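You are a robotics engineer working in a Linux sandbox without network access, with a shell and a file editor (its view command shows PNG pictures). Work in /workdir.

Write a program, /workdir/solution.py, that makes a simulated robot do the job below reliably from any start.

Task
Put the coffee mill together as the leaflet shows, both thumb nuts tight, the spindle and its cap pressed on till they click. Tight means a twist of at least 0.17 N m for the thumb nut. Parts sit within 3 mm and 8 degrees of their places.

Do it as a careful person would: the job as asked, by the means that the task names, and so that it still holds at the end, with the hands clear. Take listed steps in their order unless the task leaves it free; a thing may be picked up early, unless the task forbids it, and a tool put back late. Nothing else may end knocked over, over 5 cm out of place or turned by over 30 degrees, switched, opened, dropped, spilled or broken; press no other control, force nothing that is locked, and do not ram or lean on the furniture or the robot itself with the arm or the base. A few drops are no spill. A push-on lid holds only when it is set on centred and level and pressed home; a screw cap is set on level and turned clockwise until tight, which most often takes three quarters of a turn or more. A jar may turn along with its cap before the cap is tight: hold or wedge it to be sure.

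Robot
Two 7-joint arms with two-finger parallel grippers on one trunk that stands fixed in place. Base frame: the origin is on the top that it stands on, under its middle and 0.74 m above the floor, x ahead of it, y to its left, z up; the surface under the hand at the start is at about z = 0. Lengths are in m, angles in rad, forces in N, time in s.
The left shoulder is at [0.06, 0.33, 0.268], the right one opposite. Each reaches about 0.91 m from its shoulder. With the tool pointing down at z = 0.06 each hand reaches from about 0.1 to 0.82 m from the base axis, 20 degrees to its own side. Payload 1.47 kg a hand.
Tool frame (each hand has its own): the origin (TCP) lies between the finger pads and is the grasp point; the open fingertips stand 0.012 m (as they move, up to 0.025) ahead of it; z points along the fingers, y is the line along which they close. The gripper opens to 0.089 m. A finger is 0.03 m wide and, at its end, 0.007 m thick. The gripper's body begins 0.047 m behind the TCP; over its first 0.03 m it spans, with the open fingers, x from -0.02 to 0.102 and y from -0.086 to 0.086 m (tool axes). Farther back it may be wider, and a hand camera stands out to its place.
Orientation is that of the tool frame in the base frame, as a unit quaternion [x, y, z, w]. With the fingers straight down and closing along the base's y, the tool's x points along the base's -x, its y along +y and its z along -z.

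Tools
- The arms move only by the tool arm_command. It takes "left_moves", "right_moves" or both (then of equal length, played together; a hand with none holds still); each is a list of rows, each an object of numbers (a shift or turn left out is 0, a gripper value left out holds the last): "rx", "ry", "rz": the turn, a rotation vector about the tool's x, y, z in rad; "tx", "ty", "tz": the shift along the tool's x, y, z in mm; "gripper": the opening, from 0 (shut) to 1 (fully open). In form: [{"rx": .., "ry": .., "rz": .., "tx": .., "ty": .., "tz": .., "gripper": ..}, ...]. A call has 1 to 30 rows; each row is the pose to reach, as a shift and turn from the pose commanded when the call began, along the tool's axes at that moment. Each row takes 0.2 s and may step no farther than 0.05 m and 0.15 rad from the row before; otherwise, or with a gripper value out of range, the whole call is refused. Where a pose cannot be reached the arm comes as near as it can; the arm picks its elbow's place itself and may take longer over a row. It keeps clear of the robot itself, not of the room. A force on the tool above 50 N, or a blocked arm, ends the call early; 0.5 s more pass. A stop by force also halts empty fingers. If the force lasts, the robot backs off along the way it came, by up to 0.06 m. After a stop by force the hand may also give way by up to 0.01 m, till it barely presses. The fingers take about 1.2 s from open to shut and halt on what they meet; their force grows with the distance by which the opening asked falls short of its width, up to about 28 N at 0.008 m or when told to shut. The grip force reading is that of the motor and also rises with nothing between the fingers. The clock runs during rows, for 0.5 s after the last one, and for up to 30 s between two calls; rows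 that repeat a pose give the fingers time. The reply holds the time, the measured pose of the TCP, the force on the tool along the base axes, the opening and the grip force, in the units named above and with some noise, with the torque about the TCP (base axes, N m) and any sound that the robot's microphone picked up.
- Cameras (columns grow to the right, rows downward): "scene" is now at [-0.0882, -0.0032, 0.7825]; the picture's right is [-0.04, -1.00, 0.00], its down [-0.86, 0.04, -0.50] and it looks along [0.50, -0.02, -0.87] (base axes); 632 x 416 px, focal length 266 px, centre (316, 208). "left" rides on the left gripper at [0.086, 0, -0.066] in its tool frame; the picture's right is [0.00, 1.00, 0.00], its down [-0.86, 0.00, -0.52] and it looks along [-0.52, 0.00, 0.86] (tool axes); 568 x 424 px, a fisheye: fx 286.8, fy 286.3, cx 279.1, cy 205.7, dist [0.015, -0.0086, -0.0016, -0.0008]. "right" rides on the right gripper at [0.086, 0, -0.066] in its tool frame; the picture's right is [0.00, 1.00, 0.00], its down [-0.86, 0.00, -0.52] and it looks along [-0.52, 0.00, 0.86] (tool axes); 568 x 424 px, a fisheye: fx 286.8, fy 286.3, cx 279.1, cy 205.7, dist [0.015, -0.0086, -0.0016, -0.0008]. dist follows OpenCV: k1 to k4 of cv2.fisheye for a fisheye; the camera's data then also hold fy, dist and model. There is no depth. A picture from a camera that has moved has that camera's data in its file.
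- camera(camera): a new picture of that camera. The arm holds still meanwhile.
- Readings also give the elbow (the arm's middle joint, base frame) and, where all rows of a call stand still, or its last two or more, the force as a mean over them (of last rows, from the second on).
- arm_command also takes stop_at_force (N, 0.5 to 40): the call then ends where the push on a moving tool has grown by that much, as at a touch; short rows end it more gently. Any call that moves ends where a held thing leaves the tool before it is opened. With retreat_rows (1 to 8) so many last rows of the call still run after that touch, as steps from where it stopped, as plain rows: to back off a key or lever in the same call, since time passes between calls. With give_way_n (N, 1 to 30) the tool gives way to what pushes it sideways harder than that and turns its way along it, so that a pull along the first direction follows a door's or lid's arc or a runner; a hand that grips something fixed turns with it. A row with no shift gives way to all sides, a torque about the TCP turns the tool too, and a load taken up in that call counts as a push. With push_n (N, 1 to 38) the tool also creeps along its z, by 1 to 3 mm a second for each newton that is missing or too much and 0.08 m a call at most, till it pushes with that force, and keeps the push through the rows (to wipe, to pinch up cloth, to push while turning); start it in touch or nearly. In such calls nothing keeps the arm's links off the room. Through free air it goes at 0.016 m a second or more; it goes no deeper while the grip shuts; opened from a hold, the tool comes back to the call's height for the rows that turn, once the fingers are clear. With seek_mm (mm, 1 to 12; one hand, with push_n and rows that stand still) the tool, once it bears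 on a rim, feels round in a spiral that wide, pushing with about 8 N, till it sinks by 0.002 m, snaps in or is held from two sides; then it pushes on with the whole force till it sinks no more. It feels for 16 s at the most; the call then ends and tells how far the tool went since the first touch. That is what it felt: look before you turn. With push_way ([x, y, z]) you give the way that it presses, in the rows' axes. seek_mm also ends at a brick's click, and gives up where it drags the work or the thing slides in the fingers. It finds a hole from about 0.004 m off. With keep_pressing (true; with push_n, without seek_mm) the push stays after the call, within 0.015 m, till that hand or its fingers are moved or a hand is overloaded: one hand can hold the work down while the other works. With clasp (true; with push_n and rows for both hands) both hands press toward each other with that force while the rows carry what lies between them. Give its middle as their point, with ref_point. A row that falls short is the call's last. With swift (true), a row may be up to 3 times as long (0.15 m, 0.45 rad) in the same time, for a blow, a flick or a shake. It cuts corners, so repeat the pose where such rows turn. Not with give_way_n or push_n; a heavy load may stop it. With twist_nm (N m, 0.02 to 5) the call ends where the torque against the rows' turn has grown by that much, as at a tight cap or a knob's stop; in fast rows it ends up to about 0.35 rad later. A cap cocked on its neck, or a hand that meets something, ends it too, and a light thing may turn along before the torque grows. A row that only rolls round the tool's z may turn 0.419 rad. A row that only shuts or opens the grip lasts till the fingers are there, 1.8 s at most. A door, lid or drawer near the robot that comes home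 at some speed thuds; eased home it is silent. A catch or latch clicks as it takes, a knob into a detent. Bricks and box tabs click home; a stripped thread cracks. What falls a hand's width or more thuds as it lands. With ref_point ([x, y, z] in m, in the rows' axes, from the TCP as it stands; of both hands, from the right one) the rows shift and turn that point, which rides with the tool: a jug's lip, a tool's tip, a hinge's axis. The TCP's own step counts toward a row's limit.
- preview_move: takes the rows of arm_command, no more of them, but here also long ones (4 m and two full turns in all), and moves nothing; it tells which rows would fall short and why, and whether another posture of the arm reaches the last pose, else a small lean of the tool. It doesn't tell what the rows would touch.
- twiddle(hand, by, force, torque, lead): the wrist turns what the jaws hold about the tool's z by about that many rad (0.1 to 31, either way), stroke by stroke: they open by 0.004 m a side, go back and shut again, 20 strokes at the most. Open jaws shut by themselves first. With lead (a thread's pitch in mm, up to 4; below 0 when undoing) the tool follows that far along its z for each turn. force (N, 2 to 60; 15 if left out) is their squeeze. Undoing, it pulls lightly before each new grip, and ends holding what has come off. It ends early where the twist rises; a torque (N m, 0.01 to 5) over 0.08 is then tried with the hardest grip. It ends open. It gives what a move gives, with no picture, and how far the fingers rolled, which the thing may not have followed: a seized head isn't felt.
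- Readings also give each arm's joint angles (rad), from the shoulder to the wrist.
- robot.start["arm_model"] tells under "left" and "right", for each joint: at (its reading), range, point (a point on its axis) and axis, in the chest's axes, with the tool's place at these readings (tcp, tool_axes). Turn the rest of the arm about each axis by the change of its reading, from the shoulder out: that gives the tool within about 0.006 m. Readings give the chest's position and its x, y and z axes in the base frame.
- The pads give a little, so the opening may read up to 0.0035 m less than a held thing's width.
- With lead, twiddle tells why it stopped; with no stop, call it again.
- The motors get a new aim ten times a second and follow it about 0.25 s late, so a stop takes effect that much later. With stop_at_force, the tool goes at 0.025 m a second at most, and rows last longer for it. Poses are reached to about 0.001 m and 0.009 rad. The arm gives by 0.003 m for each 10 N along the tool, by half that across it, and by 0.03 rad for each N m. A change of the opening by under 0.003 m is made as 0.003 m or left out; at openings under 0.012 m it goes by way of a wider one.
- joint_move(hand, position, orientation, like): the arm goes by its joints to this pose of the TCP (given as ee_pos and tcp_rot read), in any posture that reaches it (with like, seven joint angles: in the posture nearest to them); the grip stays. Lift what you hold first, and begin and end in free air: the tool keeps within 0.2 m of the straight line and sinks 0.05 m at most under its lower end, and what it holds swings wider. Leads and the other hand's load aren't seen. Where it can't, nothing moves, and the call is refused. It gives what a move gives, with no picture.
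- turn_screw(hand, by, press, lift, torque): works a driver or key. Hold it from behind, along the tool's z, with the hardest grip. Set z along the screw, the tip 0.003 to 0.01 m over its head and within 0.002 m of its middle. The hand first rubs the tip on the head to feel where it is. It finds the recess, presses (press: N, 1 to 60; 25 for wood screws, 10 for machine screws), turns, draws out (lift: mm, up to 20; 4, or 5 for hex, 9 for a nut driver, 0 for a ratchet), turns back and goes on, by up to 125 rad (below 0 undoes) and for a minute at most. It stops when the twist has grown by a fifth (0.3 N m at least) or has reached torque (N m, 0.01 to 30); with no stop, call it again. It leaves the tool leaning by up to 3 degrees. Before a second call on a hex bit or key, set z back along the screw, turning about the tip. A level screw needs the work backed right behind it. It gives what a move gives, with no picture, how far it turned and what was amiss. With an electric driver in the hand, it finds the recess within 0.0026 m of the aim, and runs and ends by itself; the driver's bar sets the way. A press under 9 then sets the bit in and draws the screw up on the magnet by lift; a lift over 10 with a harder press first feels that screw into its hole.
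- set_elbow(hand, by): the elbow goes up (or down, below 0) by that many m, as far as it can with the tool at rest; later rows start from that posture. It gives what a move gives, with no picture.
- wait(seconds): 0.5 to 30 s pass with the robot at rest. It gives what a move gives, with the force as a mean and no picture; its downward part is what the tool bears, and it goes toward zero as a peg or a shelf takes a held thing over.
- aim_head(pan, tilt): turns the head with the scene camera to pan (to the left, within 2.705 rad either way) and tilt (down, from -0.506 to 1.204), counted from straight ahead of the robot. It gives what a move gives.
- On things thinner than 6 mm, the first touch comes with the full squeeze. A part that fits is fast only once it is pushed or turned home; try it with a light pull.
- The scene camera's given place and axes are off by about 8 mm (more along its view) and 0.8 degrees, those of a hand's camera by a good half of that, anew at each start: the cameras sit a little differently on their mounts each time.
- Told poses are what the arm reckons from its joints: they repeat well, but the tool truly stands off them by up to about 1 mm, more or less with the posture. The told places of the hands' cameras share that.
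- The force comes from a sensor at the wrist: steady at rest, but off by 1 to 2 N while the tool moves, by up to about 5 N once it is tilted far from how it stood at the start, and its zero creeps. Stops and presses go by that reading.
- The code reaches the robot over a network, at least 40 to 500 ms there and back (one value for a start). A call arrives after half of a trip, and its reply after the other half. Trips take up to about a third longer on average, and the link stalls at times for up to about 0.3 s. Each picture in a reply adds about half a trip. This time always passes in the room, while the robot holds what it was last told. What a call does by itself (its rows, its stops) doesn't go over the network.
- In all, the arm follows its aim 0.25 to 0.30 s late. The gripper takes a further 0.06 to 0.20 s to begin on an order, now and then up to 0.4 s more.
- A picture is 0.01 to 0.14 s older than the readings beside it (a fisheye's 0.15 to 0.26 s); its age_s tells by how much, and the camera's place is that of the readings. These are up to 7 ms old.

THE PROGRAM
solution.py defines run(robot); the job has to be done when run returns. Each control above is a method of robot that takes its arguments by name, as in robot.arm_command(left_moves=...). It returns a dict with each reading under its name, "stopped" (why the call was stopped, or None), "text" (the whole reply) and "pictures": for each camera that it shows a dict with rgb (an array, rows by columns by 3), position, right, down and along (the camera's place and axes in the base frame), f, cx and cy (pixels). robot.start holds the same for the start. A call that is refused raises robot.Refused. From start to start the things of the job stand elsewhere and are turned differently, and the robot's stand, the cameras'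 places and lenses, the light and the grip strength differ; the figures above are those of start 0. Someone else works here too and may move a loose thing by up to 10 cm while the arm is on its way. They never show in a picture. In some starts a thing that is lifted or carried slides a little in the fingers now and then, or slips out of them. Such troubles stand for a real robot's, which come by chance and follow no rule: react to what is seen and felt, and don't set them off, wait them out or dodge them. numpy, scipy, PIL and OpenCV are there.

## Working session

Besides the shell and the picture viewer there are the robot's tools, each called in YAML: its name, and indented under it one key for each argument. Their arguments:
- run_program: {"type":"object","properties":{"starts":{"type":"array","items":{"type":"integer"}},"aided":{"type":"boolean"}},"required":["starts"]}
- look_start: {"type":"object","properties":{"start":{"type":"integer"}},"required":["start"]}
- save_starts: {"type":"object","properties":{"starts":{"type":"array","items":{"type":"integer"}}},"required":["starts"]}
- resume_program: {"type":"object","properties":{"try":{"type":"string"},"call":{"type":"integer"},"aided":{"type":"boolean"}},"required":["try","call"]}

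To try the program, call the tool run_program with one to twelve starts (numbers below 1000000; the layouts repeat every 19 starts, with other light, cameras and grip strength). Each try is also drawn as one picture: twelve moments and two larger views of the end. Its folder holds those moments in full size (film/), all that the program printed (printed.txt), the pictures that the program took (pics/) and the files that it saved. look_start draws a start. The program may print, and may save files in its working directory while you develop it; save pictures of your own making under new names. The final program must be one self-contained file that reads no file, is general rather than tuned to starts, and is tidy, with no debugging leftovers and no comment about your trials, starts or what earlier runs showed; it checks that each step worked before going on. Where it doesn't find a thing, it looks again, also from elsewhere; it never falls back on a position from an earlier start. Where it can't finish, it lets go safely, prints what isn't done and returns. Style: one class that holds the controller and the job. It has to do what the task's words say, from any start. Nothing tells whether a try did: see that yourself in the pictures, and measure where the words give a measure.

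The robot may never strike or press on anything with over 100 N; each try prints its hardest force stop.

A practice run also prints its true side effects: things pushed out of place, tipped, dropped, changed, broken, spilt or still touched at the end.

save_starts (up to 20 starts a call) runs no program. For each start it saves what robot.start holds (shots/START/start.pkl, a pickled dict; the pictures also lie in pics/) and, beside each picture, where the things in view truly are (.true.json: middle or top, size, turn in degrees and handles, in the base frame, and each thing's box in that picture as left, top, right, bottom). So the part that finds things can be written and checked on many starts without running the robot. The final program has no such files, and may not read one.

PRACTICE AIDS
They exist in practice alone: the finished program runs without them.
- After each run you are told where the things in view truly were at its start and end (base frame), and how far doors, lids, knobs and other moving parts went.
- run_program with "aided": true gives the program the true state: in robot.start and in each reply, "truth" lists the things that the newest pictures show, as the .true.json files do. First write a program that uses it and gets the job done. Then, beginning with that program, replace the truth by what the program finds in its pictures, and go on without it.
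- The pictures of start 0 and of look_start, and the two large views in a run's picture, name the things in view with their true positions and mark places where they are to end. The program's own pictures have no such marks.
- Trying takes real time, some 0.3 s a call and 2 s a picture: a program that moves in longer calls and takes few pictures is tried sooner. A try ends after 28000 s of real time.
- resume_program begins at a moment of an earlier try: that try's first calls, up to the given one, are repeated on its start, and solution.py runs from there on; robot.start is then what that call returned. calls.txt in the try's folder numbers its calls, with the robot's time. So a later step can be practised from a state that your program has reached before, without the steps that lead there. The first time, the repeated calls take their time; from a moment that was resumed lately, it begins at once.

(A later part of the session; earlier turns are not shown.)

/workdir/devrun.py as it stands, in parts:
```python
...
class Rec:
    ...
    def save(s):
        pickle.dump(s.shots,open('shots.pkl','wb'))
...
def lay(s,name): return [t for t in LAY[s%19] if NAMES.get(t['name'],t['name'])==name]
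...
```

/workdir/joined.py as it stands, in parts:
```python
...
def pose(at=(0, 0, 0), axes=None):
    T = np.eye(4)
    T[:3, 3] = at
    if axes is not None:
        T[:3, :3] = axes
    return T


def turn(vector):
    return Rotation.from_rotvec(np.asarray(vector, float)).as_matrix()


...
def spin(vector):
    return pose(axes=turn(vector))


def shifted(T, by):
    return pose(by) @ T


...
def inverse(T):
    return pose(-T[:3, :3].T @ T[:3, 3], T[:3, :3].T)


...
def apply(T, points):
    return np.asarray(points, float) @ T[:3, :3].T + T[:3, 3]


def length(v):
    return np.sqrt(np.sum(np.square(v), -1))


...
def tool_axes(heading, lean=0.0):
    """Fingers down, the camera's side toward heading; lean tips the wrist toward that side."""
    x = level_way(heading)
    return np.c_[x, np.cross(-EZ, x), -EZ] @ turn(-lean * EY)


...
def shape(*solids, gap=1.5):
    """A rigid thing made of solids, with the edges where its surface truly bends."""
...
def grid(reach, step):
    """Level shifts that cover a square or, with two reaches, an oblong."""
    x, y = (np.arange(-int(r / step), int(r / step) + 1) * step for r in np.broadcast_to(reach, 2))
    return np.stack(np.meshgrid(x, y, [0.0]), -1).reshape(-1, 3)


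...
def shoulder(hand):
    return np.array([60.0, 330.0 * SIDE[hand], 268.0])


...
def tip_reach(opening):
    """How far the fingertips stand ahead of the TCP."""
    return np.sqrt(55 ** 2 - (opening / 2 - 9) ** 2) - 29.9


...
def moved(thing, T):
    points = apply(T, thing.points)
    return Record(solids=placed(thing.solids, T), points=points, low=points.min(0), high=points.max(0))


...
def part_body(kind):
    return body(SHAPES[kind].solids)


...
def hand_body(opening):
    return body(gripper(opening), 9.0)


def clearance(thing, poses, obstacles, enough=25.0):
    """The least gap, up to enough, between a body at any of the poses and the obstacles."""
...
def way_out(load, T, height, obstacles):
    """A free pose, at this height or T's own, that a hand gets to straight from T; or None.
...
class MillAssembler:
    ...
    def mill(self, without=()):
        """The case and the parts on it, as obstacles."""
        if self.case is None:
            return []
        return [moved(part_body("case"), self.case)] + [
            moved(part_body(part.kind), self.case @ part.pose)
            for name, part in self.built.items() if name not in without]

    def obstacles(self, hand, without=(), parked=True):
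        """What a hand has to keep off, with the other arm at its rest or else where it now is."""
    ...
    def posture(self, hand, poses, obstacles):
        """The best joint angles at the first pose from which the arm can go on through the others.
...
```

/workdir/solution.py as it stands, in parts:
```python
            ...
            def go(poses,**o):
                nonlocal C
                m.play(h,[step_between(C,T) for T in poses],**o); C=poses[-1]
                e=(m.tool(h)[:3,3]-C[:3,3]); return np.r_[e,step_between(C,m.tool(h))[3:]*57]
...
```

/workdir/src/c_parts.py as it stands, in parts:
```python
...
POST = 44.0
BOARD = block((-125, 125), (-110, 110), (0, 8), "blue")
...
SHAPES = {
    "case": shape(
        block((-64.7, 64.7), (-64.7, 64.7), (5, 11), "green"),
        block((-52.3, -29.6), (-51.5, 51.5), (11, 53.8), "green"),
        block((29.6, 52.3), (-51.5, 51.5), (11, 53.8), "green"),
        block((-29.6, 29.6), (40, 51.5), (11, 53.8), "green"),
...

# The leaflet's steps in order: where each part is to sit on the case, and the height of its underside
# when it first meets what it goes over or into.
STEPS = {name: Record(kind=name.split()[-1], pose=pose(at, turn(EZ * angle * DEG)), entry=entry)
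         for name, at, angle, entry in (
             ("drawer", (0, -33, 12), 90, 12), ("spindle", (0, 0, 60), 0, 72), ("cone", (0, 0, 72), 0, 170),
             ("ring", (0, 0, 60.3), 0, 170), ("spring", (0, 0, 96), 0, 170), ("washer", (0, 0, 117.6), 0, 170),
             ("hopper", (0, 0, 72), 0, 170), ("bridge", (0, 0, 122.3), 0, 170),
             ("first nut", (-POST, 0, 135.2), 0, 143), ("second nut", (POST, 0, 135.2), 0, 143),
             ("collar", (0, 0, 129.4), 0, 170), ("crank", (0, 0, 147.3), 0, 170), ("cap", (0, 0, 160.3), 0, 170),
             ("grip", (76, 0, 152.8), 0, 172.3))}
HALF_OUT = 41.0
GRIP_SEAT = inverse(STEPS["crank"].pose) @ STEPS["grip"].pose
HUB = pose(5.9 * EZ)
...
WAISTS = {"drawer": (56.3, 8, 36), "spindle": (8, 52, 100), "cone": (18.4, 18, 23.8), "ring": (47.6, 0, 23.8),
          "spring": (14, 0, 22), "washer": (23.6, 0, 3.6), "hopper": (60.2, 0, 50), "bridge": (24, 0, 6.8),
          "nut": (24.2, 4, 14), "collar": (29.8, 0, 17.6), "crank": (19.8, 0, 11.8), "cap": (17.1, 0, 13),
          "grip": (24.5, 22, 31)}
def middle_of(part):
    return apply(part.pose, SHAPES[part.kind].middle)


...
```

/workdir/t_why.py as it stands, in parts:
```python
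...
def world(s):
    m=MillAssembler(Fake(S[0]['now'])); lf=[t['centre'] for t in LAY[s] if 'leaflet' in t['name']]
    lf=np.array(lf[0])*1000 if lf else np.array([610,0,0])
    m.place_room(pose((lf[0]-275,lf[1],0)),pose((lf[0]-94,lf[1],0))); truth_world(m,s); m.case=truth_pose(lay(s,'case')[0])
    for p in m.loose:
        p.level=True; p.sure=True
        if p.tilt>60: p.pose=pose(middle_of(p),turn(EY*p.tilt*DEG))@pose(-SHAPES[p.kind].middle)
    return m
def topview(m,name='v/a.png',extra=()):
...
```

View /workdir/v/b.png

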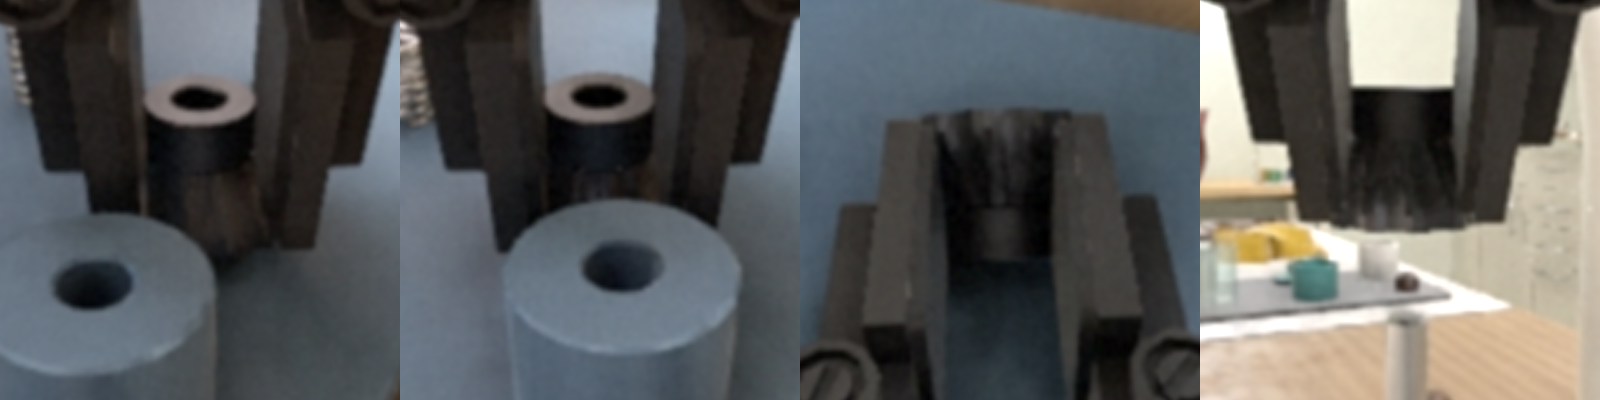

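```bash
cd /workdir; cat > src/f_zgrips.py <<'E'
# ---------------------------------------------------------------- ways to hold a part

LEANS = (0, 9, 14, -14, 19, 25, -25, 35, -35, 45, -45, -55)


def turnings(kind):
    """The turns about a part's own z that leave it as it is."""
    step = 15 if SHAPES[kind].round else 180 if kind == "bridge" else 360
    return [spin(EZ * a * DEG) for a in range(0, 360, step)]


@lru_cache(None)
def grips(kind, from_below=False):
    """Tool poses in a part's frame that close across its waist, the best ones first.

    Each has its pivot: a frame between the pads, with the part's z and the fingers closing along y.
    """
    width, low, high = WAISTS[kind]
    tip, span = tip_reach(width), high - low
    waist = np.outer(np.linspace(low, high, 49), EZ)
    flip = pose((low + high) * EZ, turn(np.pi * EY)) if from_below else np.eye(4)
    heights = [low - 3, low - 1.5, *(high - d for d in (48, 36, 27, 20, 15, 12, 9, 7, 5.5) if d < span), low]
    sides = np.arange(0, 360, {"crank": 30, "drawer": 180}.get(kind, 360)) * DEG
    found = []
    for side, lean, height, aside in itertools.product(sides, LEANS, heights, (0, 10, -10)):
        G = flip @ pose(height * EZ, tool_axes(side, lean * DEG)) @ pose((aside * np.sign(lean), 0, -tip))
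        x, _, z = apply(inverse(G), waist).T
        between = (np.abs(x) < 14) & (z < tip + 0.01) & (z > tip - 36)
        overlap = span * between.mean()
        if (overlap >= min(5.0, 0.9 * span) and (lean or not aside) and (span < 12 or height >= low)
                and clearance(hand_body(round(width + 2)), [G], [part_body(kind)], 1) > 0.2):
            firmness = min(overlap + max(0, low - height), 30)
            cost = (0.25 * bool(lean) + abs(lean) / 25 + 0.015 * abs(aside) + 5 / firmness
                    + 0.4 * abs(np.sin(side)))
            found.append(Record(pose=G, side=side, lean=lean, cost=cost, from_below=from_below,
                                pivot=pose(waist[between].mean(0), turn(side * EZ))))
    return sorted(found, key=lambda g: g.cost)
E
cat > src/k_handle.py <<'E'
    # ------------------------------------------------------------ planning a grip

    def site(self, hand, kind, T, way_in, spare, turns=None, without=()):
        """A place where a hand is to close on a part or let it go.

        way_in lists the shifts through which the hand comes, spare the openings beyond the waist
        that it may have, and turns the changes of the part's pose that do as well.
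        """
        return Record(hand=hand, kind=kind, pose=T, way_in=way_in, spare=spare, turns=turns or turnings(kind),
                      reach={}, obstacles=self.obstacles(hand, without))

    def upright_site(self, hand, kind, T, rise, spare=(9, 5), **options):
        way_in = [h * EZ for h in np.linspace(rise, 0, int(rise / 14) + 2)]
        return self.site(hand, kind, T, way_in, spare, **options)

    def place_site(self, hand, name, without=()):
        step = STEPS[name]
        if name != "drawer":
            return self.upright_site(hand, step.kind, self.seat(name), step.way + HOVER, without=without)
        way_in = [self.case[:3, :3] @ (0, HALF_OUT - out, up)
                  for out, up in ((ALL_OUT, 60), (ALL_OUT, 30), (ALL_OUT, 0), (68, 0), (HALF_OUT, 0))]
        return self.site(hand, name, self.drawer_at(HALF_OUT), way_in, (9,), without=without)

    def rest_site(self, hand, part, spot, lying, without=()):
        """A site just over a spot, for the part upright or on its side and turned any way."""
        T = pose(spot + 3 * EZ)
        if lying:
            hull = SHAPES[part.kind].hull
            T = T @ pose((-hull[:, 2].mean(), 0, hull[:, 0].max()), turn(EY * np.pi / 2))
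        turns = [inverse(T) @ pose(spot, turn(EZ * a * DEG)) @ pose(-spot) @ T @ spin(EZ * roll)
                 for a in range(0, 360, 15) for roll in ((0, np.pi) if lying else (0,))]
        return self.upright_site(hand, part.kind, T, 45, (12, 7), turns=turns, without=[part, *without])

    def seat(self, name):
        """The pose in which a part is to sit."""
        return self.case @ (self.built["crank"].pose @ GRIP_SEAT if name == "grip" else STEPS[name].pose)

    def drawer_at(self, out, up=0.0, aside=0.0):
        return self.case @ shifted(STEPS["drawer"].pose, (aside, -out, up))

    def stance(self, site, grip):
        """The best way to stand at a site with this grip, or None."""
        goals = [site.pose @ turned @ grip.pose for turned in site.turns]
        if (grip.side, grip.lean) not in site.reach:
            plans = [T[2, 2] < -0.5 and self.posture(
                site.hand, [shifted(T, by) for by in (site.way_in[0] + 70 * EZ, site.way_in[0], 0 * EZ)],
                site.obstacles) for T in goals]
            site.reach[grip.side, grip.lean] = sorted((plan.cost, k) for k, plan in enumerate(plans) if plan)
        best = None
        for awkward, k in site.reach[grip.side, grip.lean]:
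            if best and best.cost < awkward + 0.12:
                break
            poses = [shifted(goals[k], by) for by in site.way_in]
            for extra in site.spare:
                opening = round(WAISTS[site.kind][0] + extra)
                load = hand_body(opening)
                if clearance(load, poses[-1:], site.obstacles, 1) < 0.4:
                    continue
                gap = clearance(load, poses, site.obstacles[1:], 8)
                cost = awkward + 0.8 / (max(gap, 0) + 0.6) + 0.04 * (site.spare[0] - extra)
                if (gap >= 0.4 and (best is None or cost < best.cost)
                        and any(way_out(load, poses[0], h, site.obstacles) is not None for h in (220, 300))):
                    best = Record(cost=cost, turn=site.turns[k], opening=opening, goal=goals[k], first=poses[0])
                if gap > 3:
                    break
        return best

    def plan(self, part, target, choices=None, without=()):
        """The hand and grip with which a part is best taken from where it lies to a site, or None."""
        best = None
        for rank, hand in enumerate(sorted(HANDS, key=lambda h: length(shoulder(h) - part.pose[:3, 3]))):
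            source = self.upright_site(hand, part.kind, part.pose, 55, (14, 9, 6), without=without)
            site = target(hand)
            for grip in choices or grips(part.kind):
                cost = grip.cost + 0.4 * rank
                if best and best.cost < cost + 0.3:
                    break
                pick = self.stance(source, grip)
                place = pick and self.stance(site, grip)
                if place and (best is None or cost + pick.cost + place.cost < best.cost):
                    best = Record(cost=cost + pick.cost + place.cost, hand=hand, grip=grip, pick=pick)
        return best

    def ground(self, points):
        """The height of the table or board under points."""
        over = [np.all(np.abs(apply(inverse(T), points)[..., :2]) < BOARD.half[:2], -1) for T in self.boards]
        return 2 * BOARD.half[2] * np.any([np.zeros(np.shape(points)[:-1], bool), *over], 0)

    def drawer_path(self):
        """The drawer at places along its way into the case."""
        return [self.drawer_at(out, 0.5) for out in np.linspace(ALL_OUT, 0, 6)]

    def free_spots(self, part):
        """Flat, free places within easy reach where a part could be set down, the best ones first."""
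        things = [*self.fixtures, *FRAME, *self.mill(), *[moved(part_body(p.kind), p.pose) for p in self.loose]]
        if "drawer" not in self.built:
            things += [moved(part_body("drawer"), T) for T in self.drawer_path()]
        spots = grid((160, 440), 20) + [340, 0, 0]
        gaps = spatial.cKDTree(np.concatenate([t.points[:, :2] for t in things])).query(spots[:, :2])[0]
        gaps -= length(SHAPES[part.kind].hull[:, :2]).max()
        reach = np.min([length(spots - shoulder(hand) * [1, 1, 0]) for hand in HANDS], 0)
        cost = (length(spots - part.pose[:3, 3]) / 250 + np.abs(reach - 300) / 100 + 40 / np.clip(gaps, 1, 60)
                + np.maximum(0, 190 - length(spots - self.case[:3, 3])) / 50)
        cost[(gaps < 8) | (apply(inverse(self.leaflet), spots)[:, 0] > -50)] = np.inf
        spots[:, 2] = self.ground(spots)
        for _ in range(5):
            spot = spots[np.argmin(cost)]
            if np.isfinite(cost.min()):
                yield spot
            cost[length(spots - spot) < 90] = np.inf

    def plan_aside(self, part, without=()):
        """A plan to set a part down on a free spot: upright or, if it stands on its head, lying."""
        on_head = bool(part.pose[2, 2] < -0.5)
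        plans = (self.plan(part, lambda hand: self.rest_site(hand, part, spot, on_head, without),
                           grips(part.kind, on_head), without) for spot in self.free_spots(part))
        return next(filter(None, plans), None)

    def moves(self, name, part):
        """What could be moved next, the best first: the part to its seat, or it or another out of the way."""
        def straight(*without):
            return self.plan(part, lambda hand: self.place_site(hand, name, [part, *without]), without=without)

        others = [p for p in self.loose if p is not part]
        near = sorted(others, key=lambda p: length(middle_of(p) - middle_of(part)))[:2]
        if name == "drawer":
            gaps = [clearance(part_body(name), self.drawer_path(), [moved(part_body(p.kind), p.pose)], 60)
                    for p in others]
            yield from ((p, self.plan_aside(p), None) for p, gap in zip(others, gaps) if gap < 5)
            near += [p for p, gap in zip(others, gaps) if gap < 60]
        yield part, straight(), name
        yield from ((p, self.plan_aside(p), None) for p in near if straight(p))
        yield part, self.plan_aside(part), None
        yield from ((p, self.plan_aside(p), None) for p in near)
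E
python3 - <<'E'
import re
s=open('/workdir/src/c_parts.py').read()
s=s.replace('''# The leaflet's steps in order: where each part is to sit on the case, and the height of its underside
# when it first meets what it goes over or into.
STEPS = {name: Record(kind=name.split()[-1], pose=pose(at, turn(EZ * angle * DEG)), entry=entry)
         for name, at, angle, entry in (
             ("drawer", (0, -33, 12), 90, 12), ("spindle", (0, 0, 60), 0, 72), ("cone", (0, 0, 72), 0, 170),
             ("ring", (0, 0, 60.3), 0, 170), ("spring", (0, 0, 96), 0, 170), ("washer", (0, 0, 117.6), 0, 170),
             ("hopper", (0, 0, 72), 0, 170), ("bridge", (0, 0, 122.3), 0, 170),
             ("first nut", (-POST, 0, 135.2), 0, 143), ("second nut", (POST, 0, 135.2), 0, 143),
             ("collar", (0, 0, 129.4), 0, 170), ("crank", (0, 0, 147.3), 0, 170), ("cap", (0, 0, 160.3), 0, 170),
             ("grip", (76, 0, 152.8), 0, 172.3))}
HALF_OUT = 41.0
''','''# The leaflet's steps in order: where each part is to sit on the case, and the heights of its underside
# at which it has to pass a rim on its way down.
STEPS = {name: Record(kind=name.split()[-1], pose=pose(at, turn(EZ * np.pi / 2 * (name == "drawer"))),
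                      rims=np.array([*rims, at[2]]) - at[2], way=max([*rims, at[2]]) - at[2])
         for name, at, *rims in (
             ("drawer", (0, -33, 12)), ("spindle", (0, 0, 60), 71.4), ("cone", (0, 0, 72), 169.5),
             ("ring", (0, 0, 60.3), 169.5, 71.4), ("spring", (0, 0, 96), 169.5), ("washer", (0, 0, 117.6), 169.5),
             ("hopper", (0, 0, 72), 169.5, 84), ("bridge", (0, 0, 122.3), 169.5, 143),
             ("first nut", (-POST, 0, 135.2), 143), ("second nut", (POST, 0, 135.2), 143),
             ("collar", (0, 0, 129.4), 169.5), ("crank", (0, 0, 147.3), 169.5), ("cap", (0, 0, 160.3), 169.5),
             ("grip", (76, 0, 152.8), 172.3))}
HOVER = 19.0

# How far the drawer stands out when it is set on the case's ledge, and when it is let go.
ALL_OUT, HALF_OUT = 95.0, 41.0
''')
open('/workdir/src/c_parts.py','w').write(s)
E
cat > t_plan.py <<'E'
from t_why import *
for s in map(int,sys.argv[1:]):
    m=world(s); out=[]; t0=time.time()
    for name,st in STEPS.items():
        for k in range(6):
            part=[p for p in m.loose if p.kind==st.kind][0]
            mv,p,final=next((x for x in m.moves(name,part) if x[1]),(part,None,None))
            if not p: out.append(f'**{name} NONE**'); break
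            if not final or p.cost>3.2: out.append(f"{name}:{mv.kind}{'' if final else '>aside'} {p.hand[0]} {p.grip.lean} {p.cost:.1f}")
            if final: break
            m.loose=[q for q in m.loose if q is not mv]
            for spot in m.free_spots(mv):
                site=m.rest_site(p.hand,mv,spot,p.grip.from_below); st2=m.stance(site,p.grip)
                if st2: mv.pose=shifted(site.pose@st2.turn,-3*EZ); break
            else: out.append('**no rest**')
            m.loose.append(mv)
        m.loose=[p for p in m.loose if p is not part]; m.built[name]=Record(kind=st.kind,pose=st.pose)
    print(s,round(time.time()-t0),out,flush=True)
E
(OPENBLAS_NUM_THREADS=1 python3 t_plan.py 1 0 2 3 4 5 6 7 8 > /tmp/p1.txt 2>&1 &) ; sleep 2; OPENBLAS_NUM_THREADS=1 timeout 560 python3 t_plan.py 17 9 10 11 12 13 14 15 16 18; cat /tmp/p1.txt
```

```text
17 42 ['**grip NONE**']
9 44 []
10 17 []
11 43 ['drawer:crank>aside l 14 2.6', 'drawer:grip>aside r 0 1.0']
12 49 ['drawer:drawer r 9 3.2']
13 31 ['drawer:grip>aside r 0 1.4']
14 36 ['drawer:drawer l 0 4.6']
15 37 ['drawer:hopper>aside l 14 1.7', 'ring:ring l 19 4.1']
16 35 []
18 25 ['drawer:drawer l 0 4.5']
1 42 ['grip:grip>aside l -55 4.4', 'grip:grip l 45 3.8']
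0 34 []
```

```bash
cd /workdir; cat > t_ly.py <<'E'
from t_why import *
m=world(17); print(lay(17,'grip'))
p=[p for p in m.loose if p.kind=='grip'][0]; m.loose=[p]
for name,st in STEPS.items():
    if name!='grip': m.built[name]=Record(kind=st.kind,pose=st.pose)
c=middle_of(p); print(c,m.ground(c),m.case[:3,3])
for a in range(0,360,45):
    p.pose=pose(c,turn(EZ*a*DEG)@turn(EY*p.tilt*DEG))@pose(-SHAPES['grip'].middle)
    mv,pl,final=next((x for x in m.moves('grip',p) if x[1]),(p,None,None))
    print(a,final,pl and (pl.hand,pl.grip.lean,round(pl.cost,1)),apply(p.pose,SHAPES['grip'].hull)[:,2].min().round(1),flush=True)
save('v/a.png',[topview(m)[...,::-1]],1)
E
OPENBLAS_NUM_THREADS=1 timeout 560 python3 t_ly.py; cat /tmp/p1.txt
```

```text
[{'name': 'crank grip', 'centre': [0.26, -0.061, 0.012], 'size': [0.025, 0.025, 0.035], 'yaw': -36.0, 'tilt': 82, 'foot_top_z': [-0.005, 0.029], 'box': [344, 220, 358, 230]}]
[260. -61.  12.] 0.0 [344.    34.    -1.95]
0 None None 0.2
45 None None 0.2
90 grip ('right', -45, np.float64(3.6)) 0.2
135 grip ('right', 25, np.float64(2.6)) 0.2
180 grip ('left', -45, np.float64(3.6)) 0.2
225 grip ('left', -45, np.float64(4.0)) 0.2
270 grip ('left', 25, np.float64(2.9)) 0.2
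315 grip ('left', 25, np.float64(2.7)) 0.2
1 42 ['grip:grip>aside l -55 4.4', 'grip:grip l 45 3.8']
0 34 []
2 290 ['drawer:drawer l 45 4.8', 'cone:ring>aside l 0 0.6', 'cone:spring>aside l 0 0.8', 'cone:spring>aside l 0 0.8', 'cone:spring>aside l 0 0.8', 'cone:spring>aside l 0 0.8', 'cone:spring>aside l 0 0.8']
3 32 []
```

```bash
cd /workdir; cat > t_l2.py <<'E'
from t_why import *
m=world(2)
save('v/a.png',[topview(m)[...,::-1]],1)
p=[p for p in m.loose if p.kind=='cone'][0]; print(p.pose[:3,3],p.tilt,m.case[:3,3])
for h in HANDS:
    src=m.upright_site(h,'cone',p.pose,55,(14,9,6))
    print(h,[(g.lean,round(st.cost,1)) for g in grips('cone')[:200:3] if (st:=m.stance(src,g))][:12],{k[1]:len(v) for k,v in src.reach.items()})
E
OPENBLAS_NUM_THREADS=1 timeout 560 python3 t_l2.py; cat /tmp/p1.txt | tail -5
```

```text
[544.  219.    0.1] 0 [295.   -52.    -1.95]
left [] {0: 24, 9: 18, -14: 18, 14: 16, 19: 16, 25: 17, -25: 17, -35: 16, 35: 16, 45: 12, -45: 15, -55: 12}
right [] {0: 0, 9: 8, -14: 9, 14: 9, 19: 9, 25: 9, -25: 9, -35: 6, 35: 6, 45: 5, -45: 8, -55: 6}
1 42 ['grip:grip>aside l -55 4.4', 'grip:grip l 45 3.8']
0 34 []
2 290 ['drawer:drawer l 45 4.8', 'cone:ring>aside l 0 0.6', 'cone:spring>aside l 0 0.8', 'cone:spring>aside l 0 0.8', 'cone:spring>aside l 0 0.8', 'cone:spring>aside l 0 0.8', 'cone:spring>aside l 0 0.8']
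3 32 []
4 34 []
```

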